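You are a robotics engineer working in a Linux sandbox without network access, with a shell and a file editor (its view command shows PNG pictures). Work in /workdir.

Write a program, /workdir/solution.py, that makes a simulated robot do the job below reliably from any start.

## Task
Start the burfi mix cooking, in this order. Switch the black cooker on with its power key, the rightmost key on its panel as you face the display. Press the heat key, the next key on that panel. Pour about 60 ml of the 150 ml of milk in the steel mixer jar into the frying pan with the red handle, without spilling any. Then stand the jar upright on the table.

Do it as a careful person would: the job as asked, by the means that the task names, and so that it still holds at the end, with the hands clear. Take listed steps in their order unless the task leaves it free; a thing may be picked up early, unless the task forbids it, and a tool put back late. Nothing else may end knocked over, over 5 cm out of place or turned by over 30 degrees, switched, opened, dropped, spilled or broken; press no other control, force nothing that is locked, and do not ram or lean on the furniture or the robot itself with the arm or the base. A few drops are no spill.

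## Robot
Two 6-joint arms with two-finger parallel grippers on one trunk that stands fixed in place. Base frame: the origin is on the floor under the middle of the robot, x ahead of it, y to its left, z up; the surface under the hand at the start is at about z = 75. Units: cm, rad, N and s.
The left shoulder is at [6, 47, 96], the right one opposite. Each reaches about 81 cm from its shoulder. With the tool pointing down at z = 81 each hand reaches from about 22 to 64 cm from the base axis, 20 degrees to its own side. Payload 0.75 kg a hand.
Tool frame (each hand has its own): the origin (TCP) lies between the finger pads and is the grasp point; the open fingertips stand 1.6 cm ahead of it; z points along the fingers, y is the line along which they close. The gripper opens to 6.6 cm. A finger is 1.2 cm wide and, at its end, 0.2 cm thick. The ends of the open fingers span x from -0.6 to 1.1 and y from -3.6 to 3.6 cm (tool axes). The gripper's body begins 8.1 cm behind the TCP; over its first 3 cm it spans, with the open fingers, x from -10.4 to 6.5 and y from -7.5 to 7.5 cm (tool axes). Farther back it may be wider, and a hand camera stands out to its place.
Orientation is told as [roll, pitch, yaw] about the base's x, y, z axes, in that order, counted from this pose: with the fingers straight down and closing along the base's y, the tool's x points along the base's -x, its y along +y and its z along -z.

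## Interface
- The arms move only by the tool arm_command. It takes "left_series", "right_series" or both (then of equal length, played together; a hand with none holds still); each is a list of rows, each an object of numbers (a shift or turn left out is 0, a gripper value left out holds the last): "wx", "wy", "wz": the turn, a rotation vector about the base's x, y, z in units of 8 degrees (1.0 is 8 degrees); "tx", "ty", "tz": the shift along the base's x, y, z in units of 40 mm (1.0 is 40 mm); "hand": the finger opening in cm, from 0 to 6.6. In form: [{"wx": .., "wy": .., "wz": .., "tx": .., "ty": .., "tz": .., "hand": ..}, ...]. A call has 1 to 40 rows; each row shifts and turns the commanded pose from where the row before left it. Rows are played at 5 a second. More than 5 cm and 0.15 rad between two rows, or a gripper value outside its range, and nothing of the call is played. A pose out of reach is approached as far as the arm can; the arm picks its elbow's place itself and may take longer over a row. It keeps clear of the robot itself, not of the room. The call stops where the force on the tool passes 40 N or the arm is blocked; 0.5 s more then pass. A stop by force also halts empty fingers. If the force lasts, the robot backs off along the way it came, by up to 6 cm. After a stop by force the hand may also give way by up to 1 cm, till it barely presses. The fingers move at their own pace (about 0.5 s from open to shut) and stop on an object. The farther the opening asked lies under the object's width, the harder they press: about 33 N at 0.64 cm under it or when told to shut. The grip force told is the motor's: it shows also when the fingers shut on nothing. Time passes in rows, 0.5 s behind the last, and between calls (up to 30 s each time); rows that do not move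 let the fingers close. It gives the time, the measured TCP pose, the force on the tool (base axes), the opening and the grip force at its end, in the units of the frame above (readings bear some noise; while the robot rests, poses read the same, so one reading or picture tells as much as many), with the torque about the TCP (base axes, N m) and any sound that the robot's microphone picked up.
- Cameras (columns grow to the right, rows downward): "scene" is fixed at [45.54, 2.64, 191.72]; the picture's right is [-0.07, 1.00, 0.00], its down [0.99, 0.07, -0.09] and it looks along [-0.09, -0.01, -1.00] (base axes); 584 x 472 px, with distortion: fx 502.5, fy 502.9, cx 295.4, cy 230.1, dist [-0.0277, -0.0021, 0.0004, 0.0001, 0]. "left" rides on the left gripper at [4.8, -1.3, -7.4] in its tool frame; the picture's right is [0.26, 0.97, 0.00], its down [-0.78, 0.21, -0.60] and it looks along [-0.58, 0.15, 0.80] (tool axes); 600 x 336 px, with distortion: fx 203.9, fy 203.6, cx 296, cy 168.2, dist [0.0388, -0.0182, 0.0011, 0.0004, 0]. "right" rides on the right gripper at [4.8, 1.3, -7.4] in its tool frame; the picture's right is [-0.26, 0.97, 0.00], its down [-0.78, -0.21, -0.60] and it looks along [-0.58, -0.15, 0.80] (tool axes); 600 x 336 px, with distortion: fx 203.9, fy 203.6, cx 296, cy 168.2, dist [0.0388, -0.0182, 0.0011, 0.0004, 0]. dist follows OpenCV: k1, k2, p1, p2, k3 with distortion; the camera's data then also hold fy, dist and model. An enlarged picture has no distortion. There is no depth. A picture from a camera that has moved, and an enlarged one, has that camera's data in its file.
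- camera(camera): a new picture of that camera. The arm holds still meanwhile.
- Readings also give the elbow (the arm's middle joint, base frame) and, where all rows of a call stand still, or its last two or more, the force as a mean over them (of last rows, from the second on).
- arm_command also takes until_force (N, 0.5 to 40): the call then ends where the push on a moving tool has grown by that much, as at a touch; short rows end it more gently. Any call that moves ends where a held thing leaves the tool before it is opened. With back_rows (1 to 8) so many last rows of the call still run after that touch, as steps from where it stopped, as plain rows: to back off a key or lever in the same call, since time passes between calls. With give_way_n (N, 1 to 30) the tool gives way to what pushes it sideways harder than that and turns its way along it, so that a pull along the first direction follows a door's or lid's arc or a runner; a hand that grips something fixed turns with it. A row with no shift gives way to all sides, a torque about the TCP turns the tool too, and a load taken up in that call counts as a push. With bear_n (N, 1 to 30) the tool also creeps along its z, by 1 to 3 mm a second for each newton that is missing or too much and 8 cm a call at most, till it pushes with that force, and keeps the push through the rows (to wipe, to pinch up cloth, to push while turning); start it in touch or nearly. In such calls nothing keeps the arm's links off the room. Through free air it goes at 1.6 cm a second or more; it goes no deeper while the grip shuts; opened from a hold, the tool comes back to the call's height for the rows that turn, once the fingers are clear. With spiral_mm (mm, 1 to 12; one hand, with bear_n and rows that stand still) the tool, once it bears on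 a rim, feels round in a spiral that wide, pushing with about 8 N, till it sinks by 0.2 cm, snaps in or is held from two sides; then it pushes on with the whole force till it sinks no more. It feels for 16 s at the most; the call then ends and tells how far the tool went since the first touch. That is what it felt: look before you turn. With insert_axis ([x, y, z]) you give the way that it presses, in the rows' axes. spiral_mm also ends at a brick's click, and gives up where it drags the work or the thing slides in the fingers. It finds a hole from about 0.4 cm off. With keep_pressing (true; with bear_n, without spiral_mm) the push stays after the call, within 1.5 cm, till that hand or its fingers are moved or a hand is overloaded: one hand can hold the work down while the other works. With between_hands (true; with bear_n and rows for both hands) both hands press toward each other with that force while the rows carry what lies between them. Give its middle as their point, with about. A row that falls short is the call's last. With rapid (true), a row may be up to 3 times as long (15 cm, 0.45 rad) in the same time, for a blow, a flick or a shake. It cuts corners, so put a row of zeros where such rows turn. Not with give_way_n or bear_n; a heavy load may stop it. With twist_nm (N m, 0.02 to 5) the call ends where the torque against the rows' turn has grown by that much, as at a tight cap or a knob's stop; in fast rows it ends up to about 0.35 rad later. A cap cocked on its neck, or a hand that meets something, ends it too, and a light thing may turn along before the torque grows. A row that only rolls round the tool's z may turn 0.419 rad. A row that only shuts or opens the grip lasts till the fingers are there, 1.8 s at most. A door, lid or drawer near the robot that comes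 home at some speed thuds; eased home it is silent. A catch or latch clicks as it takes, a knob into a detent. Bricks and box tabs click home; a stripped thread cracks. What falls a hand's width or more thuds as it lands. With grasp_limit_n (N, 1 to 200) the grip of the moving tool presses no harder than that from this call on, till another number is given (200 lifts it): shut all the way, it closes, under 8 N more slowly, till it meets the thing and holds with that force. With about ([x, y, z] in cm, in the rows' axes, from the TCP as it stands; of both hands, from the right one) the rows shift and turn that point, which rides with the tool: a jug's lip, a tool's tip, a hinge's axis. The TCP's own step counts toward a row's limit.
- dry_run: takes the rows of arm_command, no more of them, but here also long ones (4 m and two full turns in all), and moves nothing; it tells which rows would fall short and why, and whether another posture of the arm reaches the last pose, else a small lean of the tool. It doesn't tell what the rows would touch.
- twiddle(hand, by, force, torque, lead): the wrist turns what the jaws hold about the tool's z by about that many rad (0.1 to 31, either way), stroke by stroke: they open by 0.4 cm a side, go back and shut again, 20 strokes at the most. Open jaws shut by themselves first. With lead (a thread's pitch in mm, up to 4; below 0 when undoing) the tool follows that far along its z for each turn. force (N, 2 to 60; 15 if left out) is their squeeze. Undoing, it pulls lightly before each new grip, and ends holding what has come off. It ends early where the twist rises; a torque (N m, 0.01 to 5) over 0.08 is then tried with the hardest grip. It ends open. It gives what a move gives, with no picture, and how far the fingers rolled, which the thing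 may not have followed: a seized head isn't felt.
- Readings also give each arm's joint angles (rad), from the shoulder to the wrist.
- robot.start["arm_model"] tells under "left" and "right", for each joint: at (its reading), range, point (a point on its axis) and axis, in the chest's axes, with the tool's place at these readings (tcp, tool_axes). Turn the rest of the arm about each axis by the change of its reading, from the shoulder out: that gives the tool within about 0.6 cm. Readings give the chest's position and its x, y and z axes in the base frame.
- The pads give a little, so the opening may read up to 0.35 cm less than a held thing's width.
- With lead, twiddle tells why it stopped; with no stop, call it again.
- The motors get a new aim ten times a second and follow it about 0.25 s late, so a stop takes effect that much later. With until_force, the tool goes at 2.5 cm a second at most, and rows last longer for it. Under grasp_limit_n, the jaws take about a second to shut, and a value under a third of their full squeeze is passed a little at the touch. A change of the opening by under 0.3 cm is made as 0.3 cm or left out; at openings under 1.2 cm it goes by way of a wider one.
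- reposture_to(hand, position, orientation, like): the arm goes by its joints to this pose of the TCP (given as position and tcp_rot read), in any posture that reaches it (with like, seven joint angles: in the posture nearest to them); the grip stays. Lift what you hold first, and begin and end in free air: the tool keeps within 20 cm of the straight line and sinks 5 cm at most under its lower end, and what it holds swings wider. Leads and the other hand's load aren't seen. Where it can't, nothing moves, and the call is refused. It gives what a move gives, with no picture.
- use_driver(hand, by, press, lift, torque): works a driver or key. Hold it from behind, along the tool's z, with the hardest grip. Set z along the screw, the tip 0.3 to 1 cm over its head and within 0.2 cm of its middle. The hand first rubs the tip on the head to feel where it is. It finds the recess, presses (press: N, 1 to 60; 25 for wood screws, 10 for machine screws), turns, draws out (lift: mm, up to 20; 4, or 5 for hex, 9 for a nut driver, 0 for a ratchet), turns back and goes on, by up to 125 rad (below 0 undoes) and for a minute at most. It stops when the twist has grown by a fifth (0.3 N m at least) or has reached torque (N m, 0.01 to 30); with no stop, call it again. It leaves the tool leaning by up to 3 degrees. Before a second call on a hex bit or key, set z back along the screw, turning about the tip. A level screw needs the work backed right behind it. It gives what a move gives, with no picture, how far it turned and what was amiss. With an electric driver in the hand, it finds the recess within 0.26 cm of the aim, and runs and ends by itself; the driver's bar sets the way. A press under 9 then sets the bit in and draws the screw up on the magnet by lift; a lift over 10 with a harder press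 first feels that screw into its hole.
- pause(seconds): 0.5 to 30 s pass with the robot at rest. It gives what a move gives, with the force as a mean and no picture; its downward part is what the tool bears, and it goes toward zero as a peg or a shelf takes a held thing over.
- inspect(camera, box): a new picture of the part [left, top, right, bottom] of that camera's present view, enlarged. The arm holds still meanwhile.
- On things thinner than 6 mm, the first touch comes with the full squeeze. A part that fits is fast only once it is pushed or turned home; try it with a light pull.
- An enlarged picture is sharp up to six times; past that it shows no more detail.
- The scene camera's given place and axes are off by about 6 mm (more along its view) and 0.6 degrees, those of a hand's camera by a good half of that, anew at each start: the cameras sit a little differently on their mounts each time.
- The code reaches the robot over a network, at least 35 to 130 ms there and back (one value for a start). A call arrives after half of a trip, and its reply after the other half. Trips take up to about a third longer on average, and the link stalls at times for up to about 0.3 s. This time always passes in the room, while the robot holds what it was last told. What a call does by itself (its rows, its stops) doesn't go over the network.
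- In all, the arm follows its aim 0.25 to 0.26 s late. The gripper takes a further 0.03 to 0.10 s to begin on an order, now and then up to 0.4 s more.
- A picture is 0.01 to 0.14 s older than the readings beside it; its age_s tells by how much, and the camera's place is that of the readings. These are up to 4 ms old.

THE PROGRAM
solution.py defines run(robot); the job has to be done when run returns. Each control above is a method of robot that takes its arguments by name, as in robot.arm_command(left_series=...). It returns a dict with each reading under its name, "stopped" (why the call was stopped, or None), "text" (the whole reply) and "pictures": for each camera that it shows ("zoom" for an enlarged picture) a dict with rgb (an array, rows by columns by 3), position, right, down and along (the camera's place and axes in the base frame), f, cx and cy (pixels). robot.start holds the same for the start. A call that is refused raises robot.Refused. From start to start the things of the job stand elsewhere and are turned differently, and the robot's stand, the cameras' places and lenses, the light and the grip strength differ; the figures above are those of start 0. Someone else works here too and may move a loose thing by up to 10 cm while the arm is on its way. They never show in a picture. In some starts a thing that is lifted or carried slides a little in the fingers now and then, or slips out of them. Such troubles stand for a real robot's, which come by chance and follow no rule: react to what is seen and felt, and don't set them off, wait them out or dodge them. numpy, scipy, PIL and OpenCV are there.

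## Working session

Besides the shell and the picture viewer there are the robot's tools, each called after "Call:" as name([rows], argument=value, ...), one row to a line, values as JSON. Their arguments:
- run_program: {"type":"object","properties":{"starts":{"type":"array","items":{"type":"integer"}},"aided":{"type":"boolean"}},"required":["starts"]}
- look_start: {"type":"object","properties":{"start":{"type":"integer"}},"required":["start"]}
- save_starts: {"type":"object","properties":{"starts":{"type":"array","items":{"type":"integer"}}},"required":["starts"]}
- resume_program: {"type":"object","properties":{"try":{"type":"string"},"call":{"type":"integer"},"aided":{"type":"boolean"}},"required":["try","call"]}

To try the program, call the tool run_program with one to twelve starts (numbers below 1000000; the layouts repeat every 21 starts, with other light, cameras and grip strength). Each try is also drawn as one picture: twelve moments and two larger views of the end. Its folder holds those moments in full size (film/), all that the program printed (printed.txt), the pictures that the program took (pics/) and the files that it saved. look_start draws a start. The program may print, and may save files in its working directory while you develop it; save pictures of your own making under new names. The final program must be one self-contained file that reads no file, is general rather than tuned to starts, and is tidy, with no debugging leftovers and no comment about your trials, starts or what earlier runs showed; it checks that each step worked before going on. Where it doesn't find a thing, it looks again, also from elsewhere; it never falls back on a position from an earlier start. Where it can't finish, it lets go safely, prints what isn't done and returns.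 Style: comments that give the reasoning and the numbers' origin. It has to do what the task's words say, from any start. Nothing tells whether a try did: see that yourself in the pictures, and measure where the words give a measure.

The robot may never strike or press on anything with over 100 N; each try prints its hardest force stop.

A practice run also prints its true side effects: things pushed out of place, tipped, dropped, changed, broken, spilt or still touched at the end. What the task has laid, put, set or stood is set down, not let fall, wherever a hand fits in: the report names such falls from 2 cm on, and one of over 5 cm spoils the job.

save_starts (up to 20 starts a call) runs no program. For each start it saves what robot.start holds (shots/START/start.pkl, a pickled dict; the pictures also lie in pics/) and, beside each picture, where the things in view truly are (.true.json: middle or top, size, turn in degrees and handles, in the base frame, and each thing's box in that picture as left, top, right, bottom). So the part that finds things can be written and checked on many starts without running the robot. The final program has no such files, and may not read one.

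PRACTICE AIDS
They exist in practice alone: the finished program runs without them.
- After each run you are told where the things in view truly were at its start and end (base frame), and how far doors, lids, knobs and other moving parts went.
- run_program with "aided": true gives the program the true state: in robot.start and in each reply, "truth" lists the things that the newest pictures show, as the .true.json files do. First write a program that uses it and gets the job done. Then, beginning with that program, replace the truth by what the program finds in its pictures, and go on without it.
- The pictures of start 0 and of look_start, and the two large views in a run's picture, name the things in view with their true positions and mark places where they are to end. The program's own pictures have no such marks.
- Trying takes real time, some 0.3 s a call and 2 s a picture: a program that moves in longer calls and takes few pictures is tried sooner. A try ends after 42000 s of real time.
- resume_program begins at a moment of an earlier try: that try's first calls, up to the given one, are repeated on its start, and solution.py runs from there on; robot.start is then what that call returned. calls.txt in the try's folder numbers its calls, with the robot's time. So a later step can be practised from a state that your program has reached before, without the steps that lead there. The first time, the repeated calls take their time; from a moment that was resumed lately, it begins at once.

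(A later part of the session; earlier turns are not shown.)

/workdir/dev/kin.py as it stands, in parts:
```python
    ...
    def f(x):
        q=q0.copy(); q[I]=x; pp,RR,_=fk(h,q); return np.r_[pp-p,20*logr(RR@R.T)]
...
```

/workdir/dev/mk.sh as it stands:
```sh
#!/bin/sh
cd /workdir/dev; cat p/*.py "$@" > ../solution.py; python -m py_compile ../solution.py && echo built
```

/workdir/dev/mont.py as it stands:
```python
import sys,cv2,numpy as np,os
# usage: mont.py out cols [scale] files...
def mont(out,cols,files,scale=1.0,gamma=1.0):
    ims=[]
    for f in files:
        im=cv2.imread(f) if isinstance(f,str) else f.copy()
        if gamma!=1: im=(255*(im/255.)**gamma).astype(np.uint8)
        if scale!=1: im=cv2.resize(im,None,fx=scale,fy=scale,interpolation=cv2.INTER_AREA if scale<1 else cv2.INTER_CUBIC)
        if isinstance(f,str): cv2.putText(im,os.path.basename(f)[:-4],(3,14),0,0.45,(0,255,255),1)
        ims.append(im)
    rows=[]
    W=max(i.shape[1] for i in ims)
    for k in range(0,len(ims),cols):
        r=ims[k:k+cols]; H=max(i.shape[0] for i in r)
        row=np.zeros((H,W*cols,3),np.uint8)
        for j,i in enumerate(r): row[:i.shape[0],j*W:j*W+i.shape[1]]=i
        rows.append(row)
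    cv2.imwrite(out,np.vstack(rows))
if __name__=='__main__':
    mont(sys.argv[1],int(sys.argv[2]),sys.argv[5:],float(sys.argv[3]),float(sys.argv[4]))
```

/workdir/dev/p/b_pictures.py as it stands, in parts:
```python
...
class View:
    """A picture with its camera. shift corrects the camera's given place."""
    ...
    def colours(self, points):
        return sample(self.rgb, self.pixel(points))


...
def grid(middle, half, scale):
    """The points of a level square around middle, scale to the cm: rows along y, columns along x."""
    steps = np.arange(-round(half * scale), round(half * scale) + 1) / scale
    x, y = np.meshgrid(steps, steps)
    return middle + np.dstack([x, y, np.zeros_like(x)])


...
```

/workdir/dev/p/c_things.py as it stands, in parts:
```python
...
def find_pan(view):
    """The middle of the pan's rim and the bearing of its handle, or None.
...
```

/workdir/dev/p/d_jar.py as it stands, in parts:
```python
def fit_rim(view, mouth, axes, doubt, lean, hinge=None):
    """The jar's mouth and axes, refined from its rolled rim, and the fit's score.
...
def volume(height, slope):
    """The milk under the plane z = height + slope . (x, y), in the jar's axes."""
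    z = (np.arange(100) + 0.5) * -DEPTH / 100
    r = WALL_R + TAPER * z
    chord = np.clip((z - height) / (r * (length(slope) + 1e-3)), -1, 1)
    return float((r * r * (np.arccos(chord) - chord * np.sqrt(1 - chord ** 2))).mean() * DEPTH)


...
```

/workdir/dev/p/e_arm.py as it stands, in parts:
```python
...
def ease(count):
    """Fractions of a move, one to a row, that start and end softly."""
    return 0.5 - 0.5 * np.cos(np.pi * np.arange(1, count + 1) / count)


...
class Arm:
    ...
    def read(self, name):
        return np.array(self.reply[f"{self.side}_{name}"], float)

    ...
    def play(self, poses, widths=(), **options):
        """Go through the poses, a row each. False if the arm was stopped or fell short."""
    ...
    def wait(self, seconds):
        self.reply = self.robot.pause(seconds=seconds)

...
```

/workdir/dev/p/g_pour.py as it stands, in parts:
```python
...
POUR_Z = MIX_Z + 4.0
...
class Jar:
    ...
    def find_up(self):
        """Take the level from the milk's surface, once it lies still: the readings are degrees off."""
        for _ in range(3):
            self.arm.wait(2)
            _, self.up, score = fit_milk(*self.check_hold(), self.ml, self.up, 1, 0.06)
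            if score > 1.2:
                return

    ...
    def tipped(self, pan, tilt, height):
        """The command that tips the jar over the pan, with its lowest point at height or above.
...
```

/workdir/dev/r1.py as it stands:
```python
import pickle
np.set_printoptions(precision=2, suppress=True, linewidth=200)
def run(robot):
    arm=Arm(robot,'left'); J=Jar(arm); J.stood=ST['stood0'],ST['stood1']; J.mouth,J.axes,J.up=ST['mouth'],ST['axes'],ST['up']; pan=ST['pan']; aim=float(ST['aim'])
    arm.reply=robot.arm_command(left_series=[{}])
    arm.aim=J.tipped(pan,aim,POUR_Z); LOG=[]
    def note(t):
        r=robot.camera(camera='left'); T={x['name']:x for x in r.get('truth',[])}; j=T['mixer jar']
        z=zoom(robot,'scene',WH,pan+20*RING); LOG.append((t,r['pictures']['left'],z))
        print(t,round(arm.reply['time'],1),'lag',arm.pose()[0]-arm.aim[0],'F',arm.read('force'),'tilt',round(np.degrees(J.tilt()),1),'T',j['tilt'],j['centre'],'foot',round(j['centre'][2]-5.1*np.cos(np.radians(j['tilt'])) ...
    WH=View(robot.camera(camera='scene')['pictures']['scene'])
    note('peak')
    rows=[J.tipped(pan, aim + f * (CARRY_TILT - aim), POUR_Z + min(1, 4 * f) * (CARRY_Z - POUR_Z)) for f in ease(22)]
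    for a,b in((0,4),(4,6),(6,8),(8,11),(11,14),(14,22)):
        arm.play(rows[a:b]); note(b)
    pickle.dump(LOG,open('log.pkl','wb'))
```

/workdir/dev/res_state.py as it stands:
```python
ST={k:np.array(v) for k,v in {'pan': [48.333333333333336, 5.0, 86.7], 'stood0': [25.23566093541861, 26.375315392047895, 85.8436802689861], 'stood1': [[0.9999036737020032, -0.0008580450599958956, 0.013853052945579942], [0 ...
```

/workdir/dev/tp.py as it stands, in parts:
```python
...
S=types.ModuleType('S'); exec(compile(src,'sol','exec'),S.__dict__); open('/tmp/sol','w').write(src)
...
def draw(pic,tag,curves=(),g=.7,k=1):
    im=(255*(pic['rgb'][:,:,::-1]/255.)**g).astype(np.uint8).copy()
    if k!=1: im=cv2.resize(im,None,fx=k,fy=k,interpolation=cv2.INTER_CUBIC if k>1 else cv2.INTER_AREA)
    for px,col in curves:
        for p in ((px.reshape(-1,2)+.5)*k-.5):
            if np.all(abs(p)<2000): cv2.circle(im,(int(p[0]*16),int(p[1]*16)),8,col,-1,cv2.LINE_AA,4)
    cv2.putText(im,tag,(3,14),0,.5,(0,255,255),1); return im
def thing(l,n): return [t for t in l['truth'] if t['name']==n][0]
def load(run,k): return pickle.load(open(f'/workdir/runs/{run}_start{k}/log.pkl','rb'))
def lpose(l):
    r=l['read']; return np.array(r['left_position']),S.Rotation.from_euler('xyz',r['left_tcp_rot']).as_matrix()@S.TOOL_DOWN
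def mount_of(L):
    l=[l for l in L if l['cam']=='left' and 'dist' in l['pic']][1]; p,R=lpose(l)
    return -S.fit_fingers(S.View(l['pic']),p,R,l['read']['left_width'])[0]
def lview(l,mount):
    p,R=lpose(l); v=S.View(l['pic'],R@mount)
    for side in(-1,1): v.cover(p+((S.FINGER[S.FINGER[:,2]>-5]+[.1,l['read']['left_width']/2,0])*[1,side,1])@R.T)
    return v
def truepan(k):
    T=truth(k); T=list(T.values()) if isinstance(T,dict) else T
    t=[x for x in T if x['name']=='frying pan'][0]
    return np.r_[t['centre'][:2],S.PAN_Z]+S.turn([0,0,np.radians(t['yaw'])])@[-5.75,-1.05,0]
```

View /workdir/view/a.png

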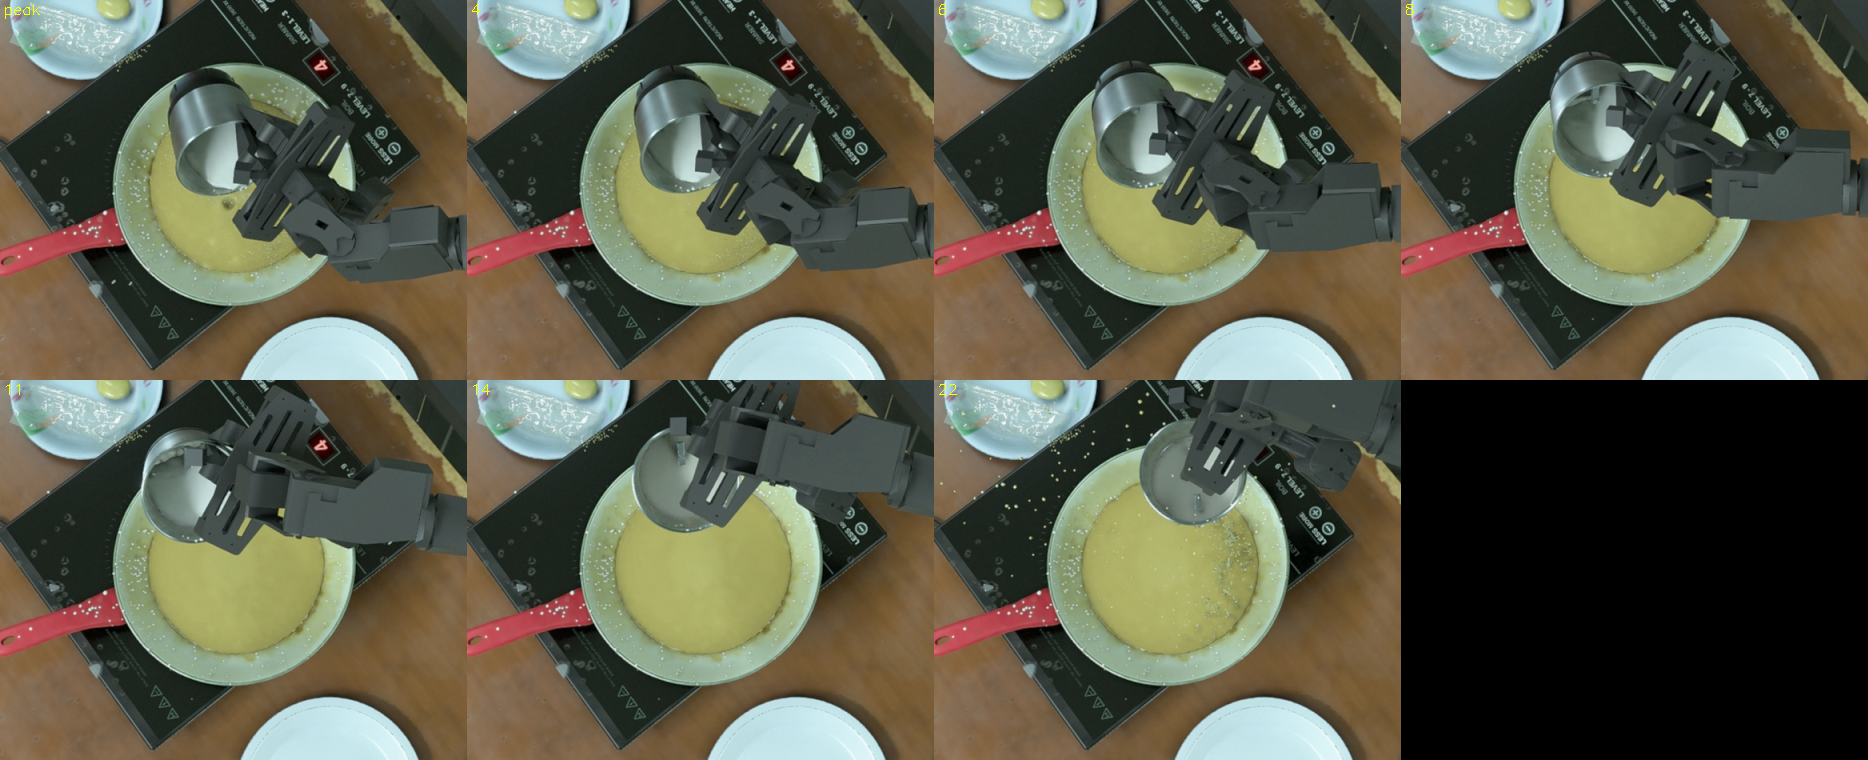

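```bash
cd /workdir/dev
python - <<'E'
from tp import *
L=load('016',5); R=load('017',5)
sc=[l for l in L if l['cam']=='scene' and 'dist' in l['pic']]
print([(l['n'],l['tag']) for l in sc])
ims=[]
pan=truepan(5)
for l in (sc[0],[s for s in sc if s['tag']=='pour'][0],sc[-1]):
    v=S.View(l['pic']); im=v.colours(S.grid(np.r_[pan[:2],81.2],28,10)); ims.append(draw(dict(rgb=im),l['tag'],g=.7))
for t,l,z in (R[0],R[4],R[6]):
    v=S.View(z); im=v.colours(S.grid(np.r_[pan[:2],81.2],28,10)); ims.append(draw(dict(rgb=im),str(t),g=.7))
mont('/workdir/view/a.png',3,ims)
E
```

```text
[(9, 'survey'), (10, 'survey'), (16, 'press'), (24, 'press'), (27, 'press'), (35, 'press'), (40, 'locate'), (52, 'pour'), (54, 'pour'), (77, '')]
```

View /workdir/view/a.png

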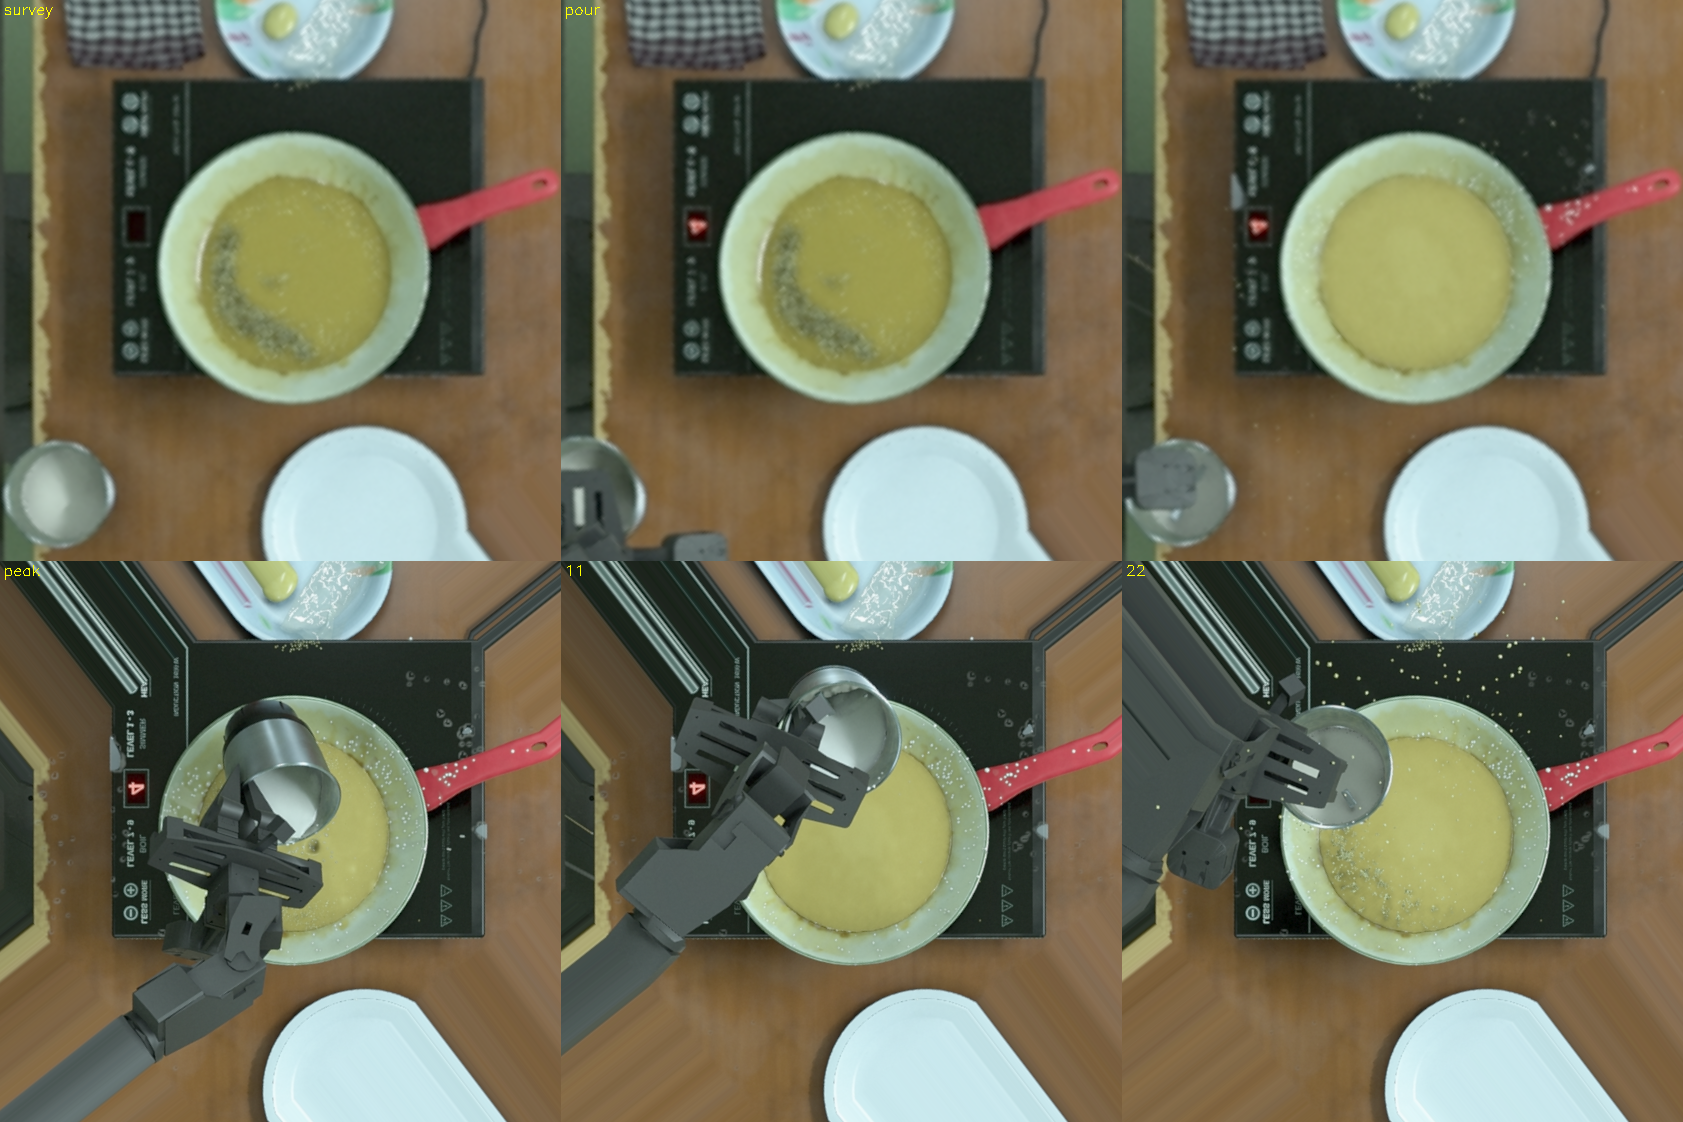

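```bash
cd /workdir/dev && python - <<'E'
from tp import *
ims=[]
for run,ks in (('014',(0,5,10,13,1,6,8,9,11)),('015',(5,13,0,10,8,17))):
    for k in ks:
        L=load(run,k); l=L[-1]; pan=truepan(k); v=S.View(l['pic'])
        im=v.colours(S.grid(np.r_[pan[:2],81.2],21,9)); ims.append(draw(dict(rgb=im),f'{run} {k}',g=.65))
mont('/workdir/view/a.png',5,ims)
E
```

```text
(no output)
```

View /workdir/view/a.png

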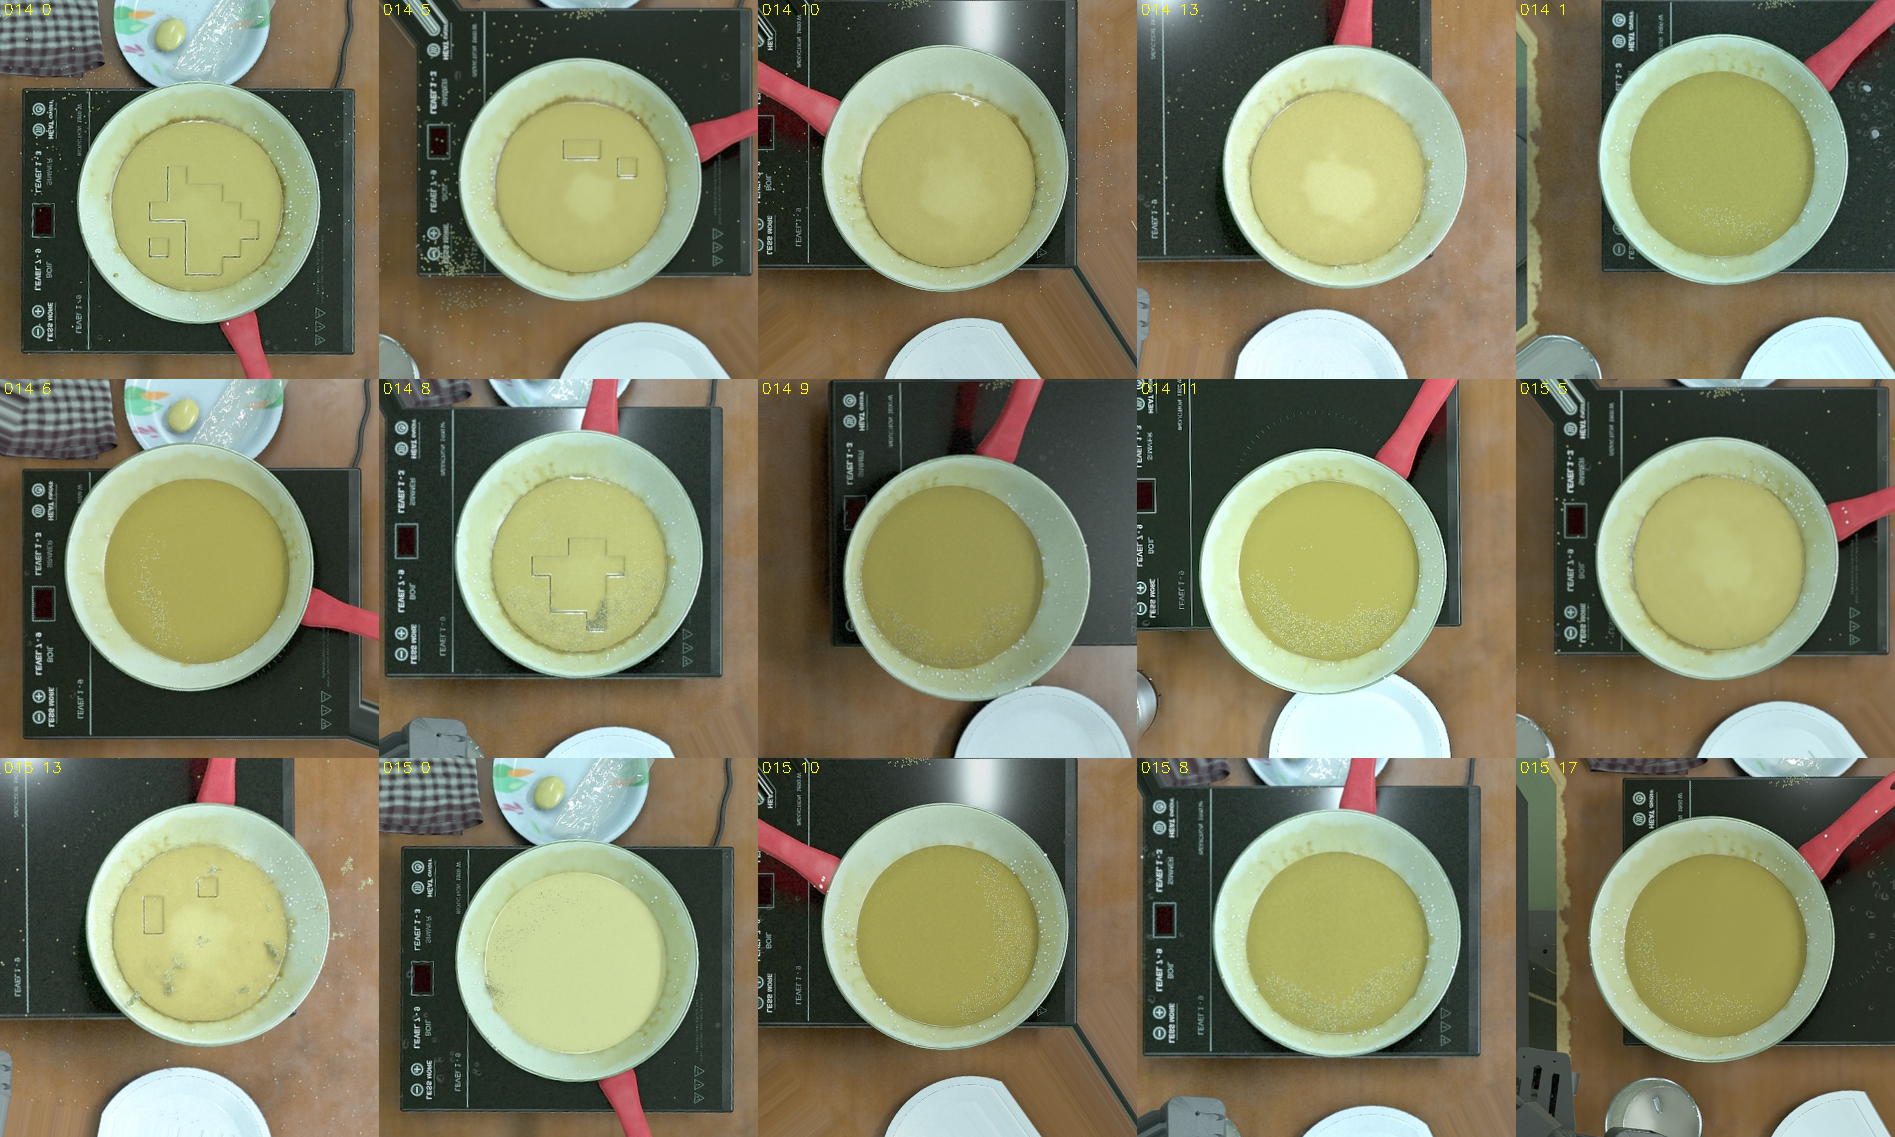

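```bash
cd /workdir/dev && cat > t25.py <<'E'
from tp import *
k=int(sys.argv[2]); L=load(sys.argv[1],k); ims=[]; pan=truepan(k%21)
for t,l,z in L:
    v=S.View(z); p=S.find_pan(v) if not ims else p
    c=np.r_[pan[:2],82.9]
    im=v.colours(S.grid(c,12.5,18)); im=np.clip((im-40)*1.5,0,255); ims.append(draw(dict(rgb=im),str(t),g=1.2))
mont('/workdir/view/a.png',4,ims)
E
python t25.py 017 5
```

```text
(no output)
```

View /workdir/view/a.png

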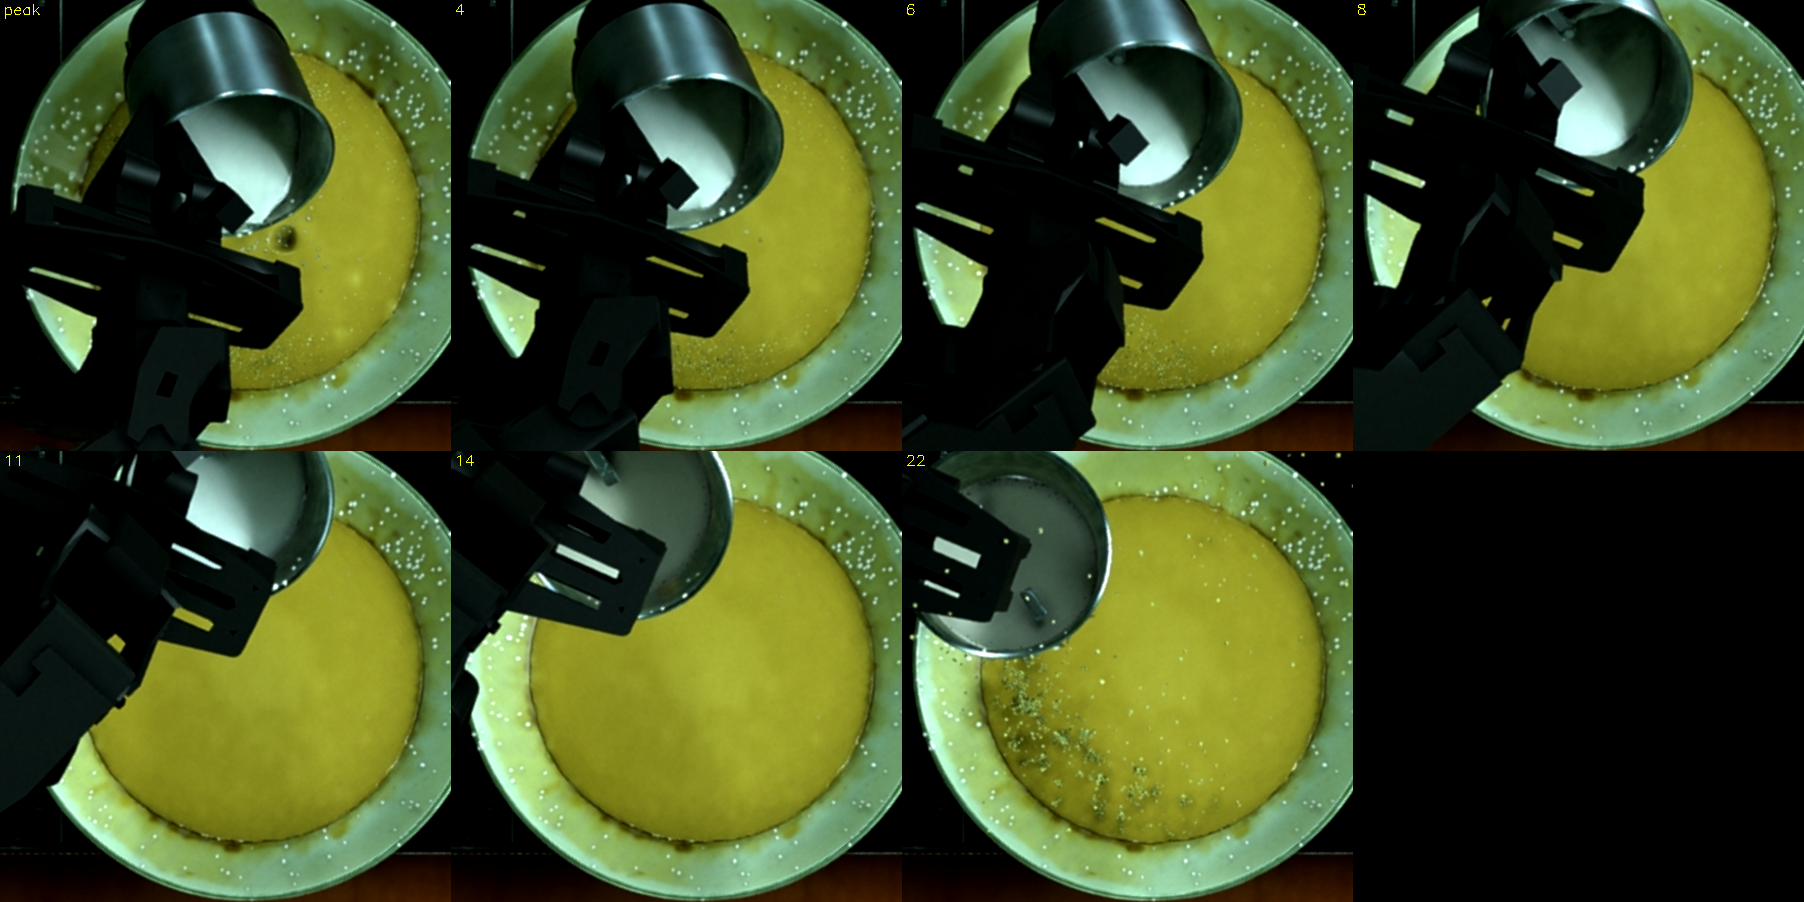

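```bash
cd /workdir/dev && cat > t26.py <<'E'
from tp import *
run=sys.argv[1]
for k in map(int,sys.argv[2:]):
    L=load(run,k); mt=mount_of(L)
    g=[o for l in L if l['tag']=='locate.gauge' for n,o in l['fits'] if n=='fit_milk']
    stood=[l for l in L if l['tag']=='take.follow'][-1]['fits'][0][1][:2]
    l=[l for l in L if l['tag']=='pour.find_up.check_hold'][-1]; p,R=lpose(l)
    m,F,_=max([o for n,o in l['fits'] if n=='fit_rim'],key=lambda f:f[2]); up=[o for n,o in l['fits'] if n=='fit_milk'][0][1]
    mouth,axes=(m-p)@R,R.T@F; t26=np.degrees(np.arccos(up@F[:,2])); T26=thing(l,'mixer jar')['tilt']
    pk=[l for l in L if l['tag']=='peak'][0]; p2,R2=lpose(pk); v=lview(pk,mt)
    m2,F2,q=S.fit_rim(v,p2+R2@mouth,R2@axes,.2,.03,hinge=p2+R2@S.PINCH)
    e1=np.degrees(np.arccos(up@R2@axes[:,2])); e2=np.degrees(np.arccos(up@F2[:,2])); T=thing(pk,'mixer jar')['tilt']
    st=[l for l in L if l['tag']=='stand.check_hold'][0]; p3,R3=lpose(st); m3,F3,_=max([o for n,o in st['fits'] if n=='fit_rim'],key=lambda f:f[2])
    e3=np.degrees(np.arccos(up@R2@R3.T@F3[:,2]))
    geo=S.volume(-S.WALL_R*np.tan(np.radians(T)),np.array([np.tan(np.radians(T)),0]))
    print(k,f"26: est {t26:.1f} true {T26} | peak est {e1:.1f} refit {e2:.1f} (q {q:.2f}) by later hold {e3:.1f} true {T} | ml {g[0][0]:.0f} left {g[-1][0]:.1f} geo {geo:.1f} up",np.degrees(up[:2]).round(1),'zerr',round(stood[0][2]-85.1,1),'j26',np.array(l['read']['left_joint angles']),'jpk',np.array(pk['read']['left_joint angles']))
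E
python t26.py 016 5 13 0 8 17 26 34
```

```text
5 26: est 21.7 true 22 | peak est 56.8 refit 57.2 (q 1.24) by later hold 56.4 true 57 | ml 151 left 89.1 geo 77.5 up [2.6 4.1] zerr 0.7 j26 [0.85 0.57 0.   0.92 0.3  1.2  2.84] jpk [0.59 0.49 0.   1.51 1.32 0.9  1.98]
13 26: est 25.2 true 25 | peak est 57.3 refit 57.8 (q 1.40) by later hold 57.5 true 59 | ml 149 left 80.2 geo 68.1 up [-2.4  1.2] zerr 0.4 j26 [0.74 0.59 0.   0.9  0.35 1.21 2.81] jpk [0.52 0.67 0.   1.23 1.22 0.92 2.07]
0 26: est 23.2 true 23 | peak est 57.3 refit 56.4 (q 1.33) by later hold 60.3 true 56 | ml 150 left 93.9 geo 82.4 up [3.9 2.7] zerr 0.9 j26 [0.94 0.55 0.   0.92 0.31 1.25 2.85] jpk [0.72 0.74 0.   0.94 1.07 1.   2.35]
8 26: est 21.5 true 22 | peak est 55.9 refit 55.2 (q 1.43) by later hold 55.0 true 56 | ml 154 left 94.9 geo 82.4 up [0.6 3.7] zerr 0.7 j26 [0.8  0.57 0.   0.93 0.24 1.16 2.84] jpk [0.55 0.71 0.   1.09 1.13 0.92 2.21]
17 26: est 24.5 true 25 | peak est 57.5 refit 55.9 (q 1.28) by later hold 57.6 true 59 | ml 149 left 79.2 geo 68.1 up [-8.9 -1.9] zerr -0.2 j26 [1.08 0.57 0.   0.93 0.15 1.28 2.89] jpk [0.82 0.41 0.   1.6  1.14 0.79 1.94]
26 26: est 21.4 true 21 | peak est 57.5 refit 57.4 (q 1.35) by later hold 58.0 true 57 | ml 148 left 86.5 geo 77.5 up [2.4 3.2] zerr 0.9 j26 [0.85 0.56 0.   0.91 0.29 1.25 2.84] jpk [0.58 0.49 0.   1.48 1.27 0.93 2.02]
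34 26: est 22.2 true 22 | peak est 57.4 refit 55.9 (q 1.36) by later hold 59.6 true 59 | ml 150 left 78.5 geo 68.1 up [-2.4  1.1] zerr 0.5 j26 [0.78 0.57 0.   0.93 0.25 1.18 2.84] jpk [0.53 0.62 0.   1.3  1.23 0.89 2.03]
```

```bash
cd /workdir/dev
python - <<'E'
s=open('r1.py').read()
a=s.index("    rows=[J.tipped"); b=s.index("    pickle.dump")
s=s[:a]+'''    arm.play([J.tipped(pan,aim-np.radians(9)*f,POUR_Z) for f in ease(4)]); note('back')
    for i in range(9):
        arm.wait(1); note(i)
'''+s[b:]
open('r2.py','w').write(s)
E
./mk.sh res_state.py r2.py
```

```text
built
```

Call:
resume_program(try="016_start5", call=60, aided=true)

```text
start 5: the program ran to its end; ended at 95 s after 35 calls; force stops 0; side effects: mixer jar tipped; spilled 7 ml or g; spilled 7 ml, and the words allow no drop; mixer jar is still touched; something was spilt; picture: runs/018_start5/film.png
truly, at the start (base frame, cm): power key middle [31.5, -12.5, 81.1], slid to -0.0 (shut 0.0, open 0.0); heat key middle [31.5, -10.2, 81.1], slid to -0.0 (shut 0.0, open 0.0); mixer jar middle [24.9, 26.8, 80.1], turned 10.0 degrees; frying pan middle [51.5, 1.5, 85.4], turned -48.0 degrees; minus key middle [31.4, 12.5, 81.1], slid to -0.0 (shut 0.0, open 0.0); plus key middle [31.4, 10.2, 81.1], slid to -0.0 (shut 0.0, open 0.0); induction cooker middle [48.2, 0.0, 78.1], turned 90.0 degrees; checked towel middle [30.5, -29.2, 75.4], its own corners [[36.2, -39.8, 75.1], [36.0, -17.4, 75.1], [24.1, -19.0, 76.3], [24.4, -40.9, 75.7]], 34% lying open; ghee lump middle [46.2, -22.2, 76.3]; flowered plate middle [48.7, -24.1, 76.0], turned 90.0 degrees; white plate middle [54.9, 30.5, 76.0], turned 90.0 degrees; polythene sheet middle [52.3, -21.7, 76.4], its own corners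 [[58.5, -25.9, 77.1], [51.3, -14.4, 77.6], [51.4, -15.7, 77.7], [56.8, -25.8, 79.7]], 44% lying open; wooden paddle middle [38.2, 46.3, 75.5], turned 90.0 degrees; mixer jar lid middle [27.8, 47.5, 76.9], turned 90.0 degrees
truly, at the end (base frame, cm): power key middle [31.5, -12.5, 81.1], slid to -0.0 (shut 0.0, open 0.0); heat key middle [31.5, -10.2, 81.1], slid to -0.0 (shut 0.0, open 0.0); mixer jar middle [46.4, -0.3, 93.4], turned 134.0 degrees; frying pan middle [51.5, 1.5, 85.4], turned -48.0 degrees; grinding rotor middle [46.1, -1.1, 92.6], turned to -0.1 degrees (shut 0.0, open 360.0); induction cooker middle [48.2, 0.0, 78.1], turned 90.0 degrees; plus key middle [31.4, 10.2, 81.1], slid to -0.0 (shut 0.0, open 0.0); minus key middle [31.4, 12.5, 81.1], slid to -0.0 (shut 0.0, open 0.0); steel tumbler middle [30.5, -51.0, 80.0], turned 90.0 degrees; ghee jar lid middle [29.5, -61.5, 84.4], turned -110.0 degrees; ghee lump middle [46.2, -22.2, 76.3]; polythene sheet middle [52.3, -21.7, 76.4], its own corners [[58.5, -25.9, 77.1], [51.3, -14.4, 77.6], [51.4, -15.7, 77.7], [56.8, -25.8, 79.7]], 44% lying open; checked towel middle [30.5, -29.2, 75.4], its own corners [[36.2, -39.8, 75.1], [36.0, -17.4, 75.1], [24.1, -19.0, 76.3], [24.4, -40.9, 75.7]], 34% lying open; ghee jar middle [29.5, -61.5, 79.9], turned -110.0 degrees; flowered plate middle [48.7, -24.1, 76.0], turned 90.0 degrees; cardamom jar lid middle [31.0, -71.5, 83.2], turned -120.0 degrees
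truly, parts that move: power key slides from 0 (shut) to 0 (open) mm: -0 at the start, -0 to -0 on the way, -0 at the end; heat key slides from 0 (shut) to 0 (open) mm: -0 at the start, -0 to -0 on the way, -0 at the end; minus key slides from 0 (shut) to 0 (open) mm: -0 at the start, -0 to -0 on the way, -0 at the end; plus key slides from 0 (shut) to 0 (open) mm: -0 at the start, -0 to -0 on the way, -0 at the end; grinding rotor turns from 0 (shut) to 360 (open) degrees: -0 at the start, -0.1 to -0 on the way, -0.1 at the end
peak 78.4 lag [-0.15 -0.62 -2.82] F [ 17.4 -12.6  -7.3] tilt 56.9 T 57 [46.4, 0.2, 93.0] foot 86.5 [51.5, 1.5, 85.4]
back 79.9 lag [-0.32 -0.33 -2.9 ] F [ -1.7   2.3 -10.2] tilt 48.2 T 48 [46.3, -0.3, 93.4] foot 86.7 [51.5, 1.5, 85.4]
0 81.6 lag [-0.31 -0.33 -2.89] F [ -0.8   3.  -10. ] tilt 48.1 T 48 [46.4, -0.3, 93.4] foot 86.7 [51.5, 1.5, 85.4]
1 83.3 lag [-0.31 -0.33 -2.89] F [ -0.4   2.4 -10. ] tilt 48.1 T 48 [46.4, -0.3, 93.4] foot 86.7 [51.5, 1.5, 85.4]
2 85.0 lag [-0.31 -0.33 -2.89] F [-1.1  2.8 -9.9] tilt 48.1 T 48 [46.4, -0.3, 93.4] foot 86.7 [51.5, 1.5, 85.4]
3 86.6 lag [-0.31 -0.33 -2.89] F [ -1.    2.1 -10.7] tilt 48.1 T 48 [46.4, -0.3, 93.4] foot 86.7 [51.5, 1.5, 85.4]
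4 88.3 lag [-0.31 -0.33 -2.89] F [ -1.2   1.6 -10. ] tilt 48.1 T 48 [46.4, -0.3, 93.4] foot 86.7 [51.5, 1.5, 85.4]
5 90.0 lag [-0.31 -0.33 -2.89] F [ -0.6   2.2 -10.4] tilt 48.1 T 48 [46.4, -0.3, 93.4] foot 86.7 [51.5, 1.5, 85.4]
6 91.7 lag [-0.31 -0.33 -2.89] F [-1.2  2.4 -9.5] tilt 48.1 T 48 [46.4, -0.3, 93.4] foot 86.7 [51.5, 1.5, 85.4]
7 93.4 lag [-0.31 -0.33 -2.89] F [ -0.7   2.1 -10.1] tilt 48.1 T 48 [46.4, -0.3, 93.4] foot 86.7 [51.5, 1.5, 85.4]
8 95.0 lag [-0.31 -0.33 -2.89] F [ -1.    2.4 -10.3] tilt 48.1 T 48 [46.4, -0.3, 93.4] foot 86.7 [51.5, 1.5, 85.4]
```

```bash
cd /workdir/dev && python t25.py 018 5
```

```text
(no output)
```

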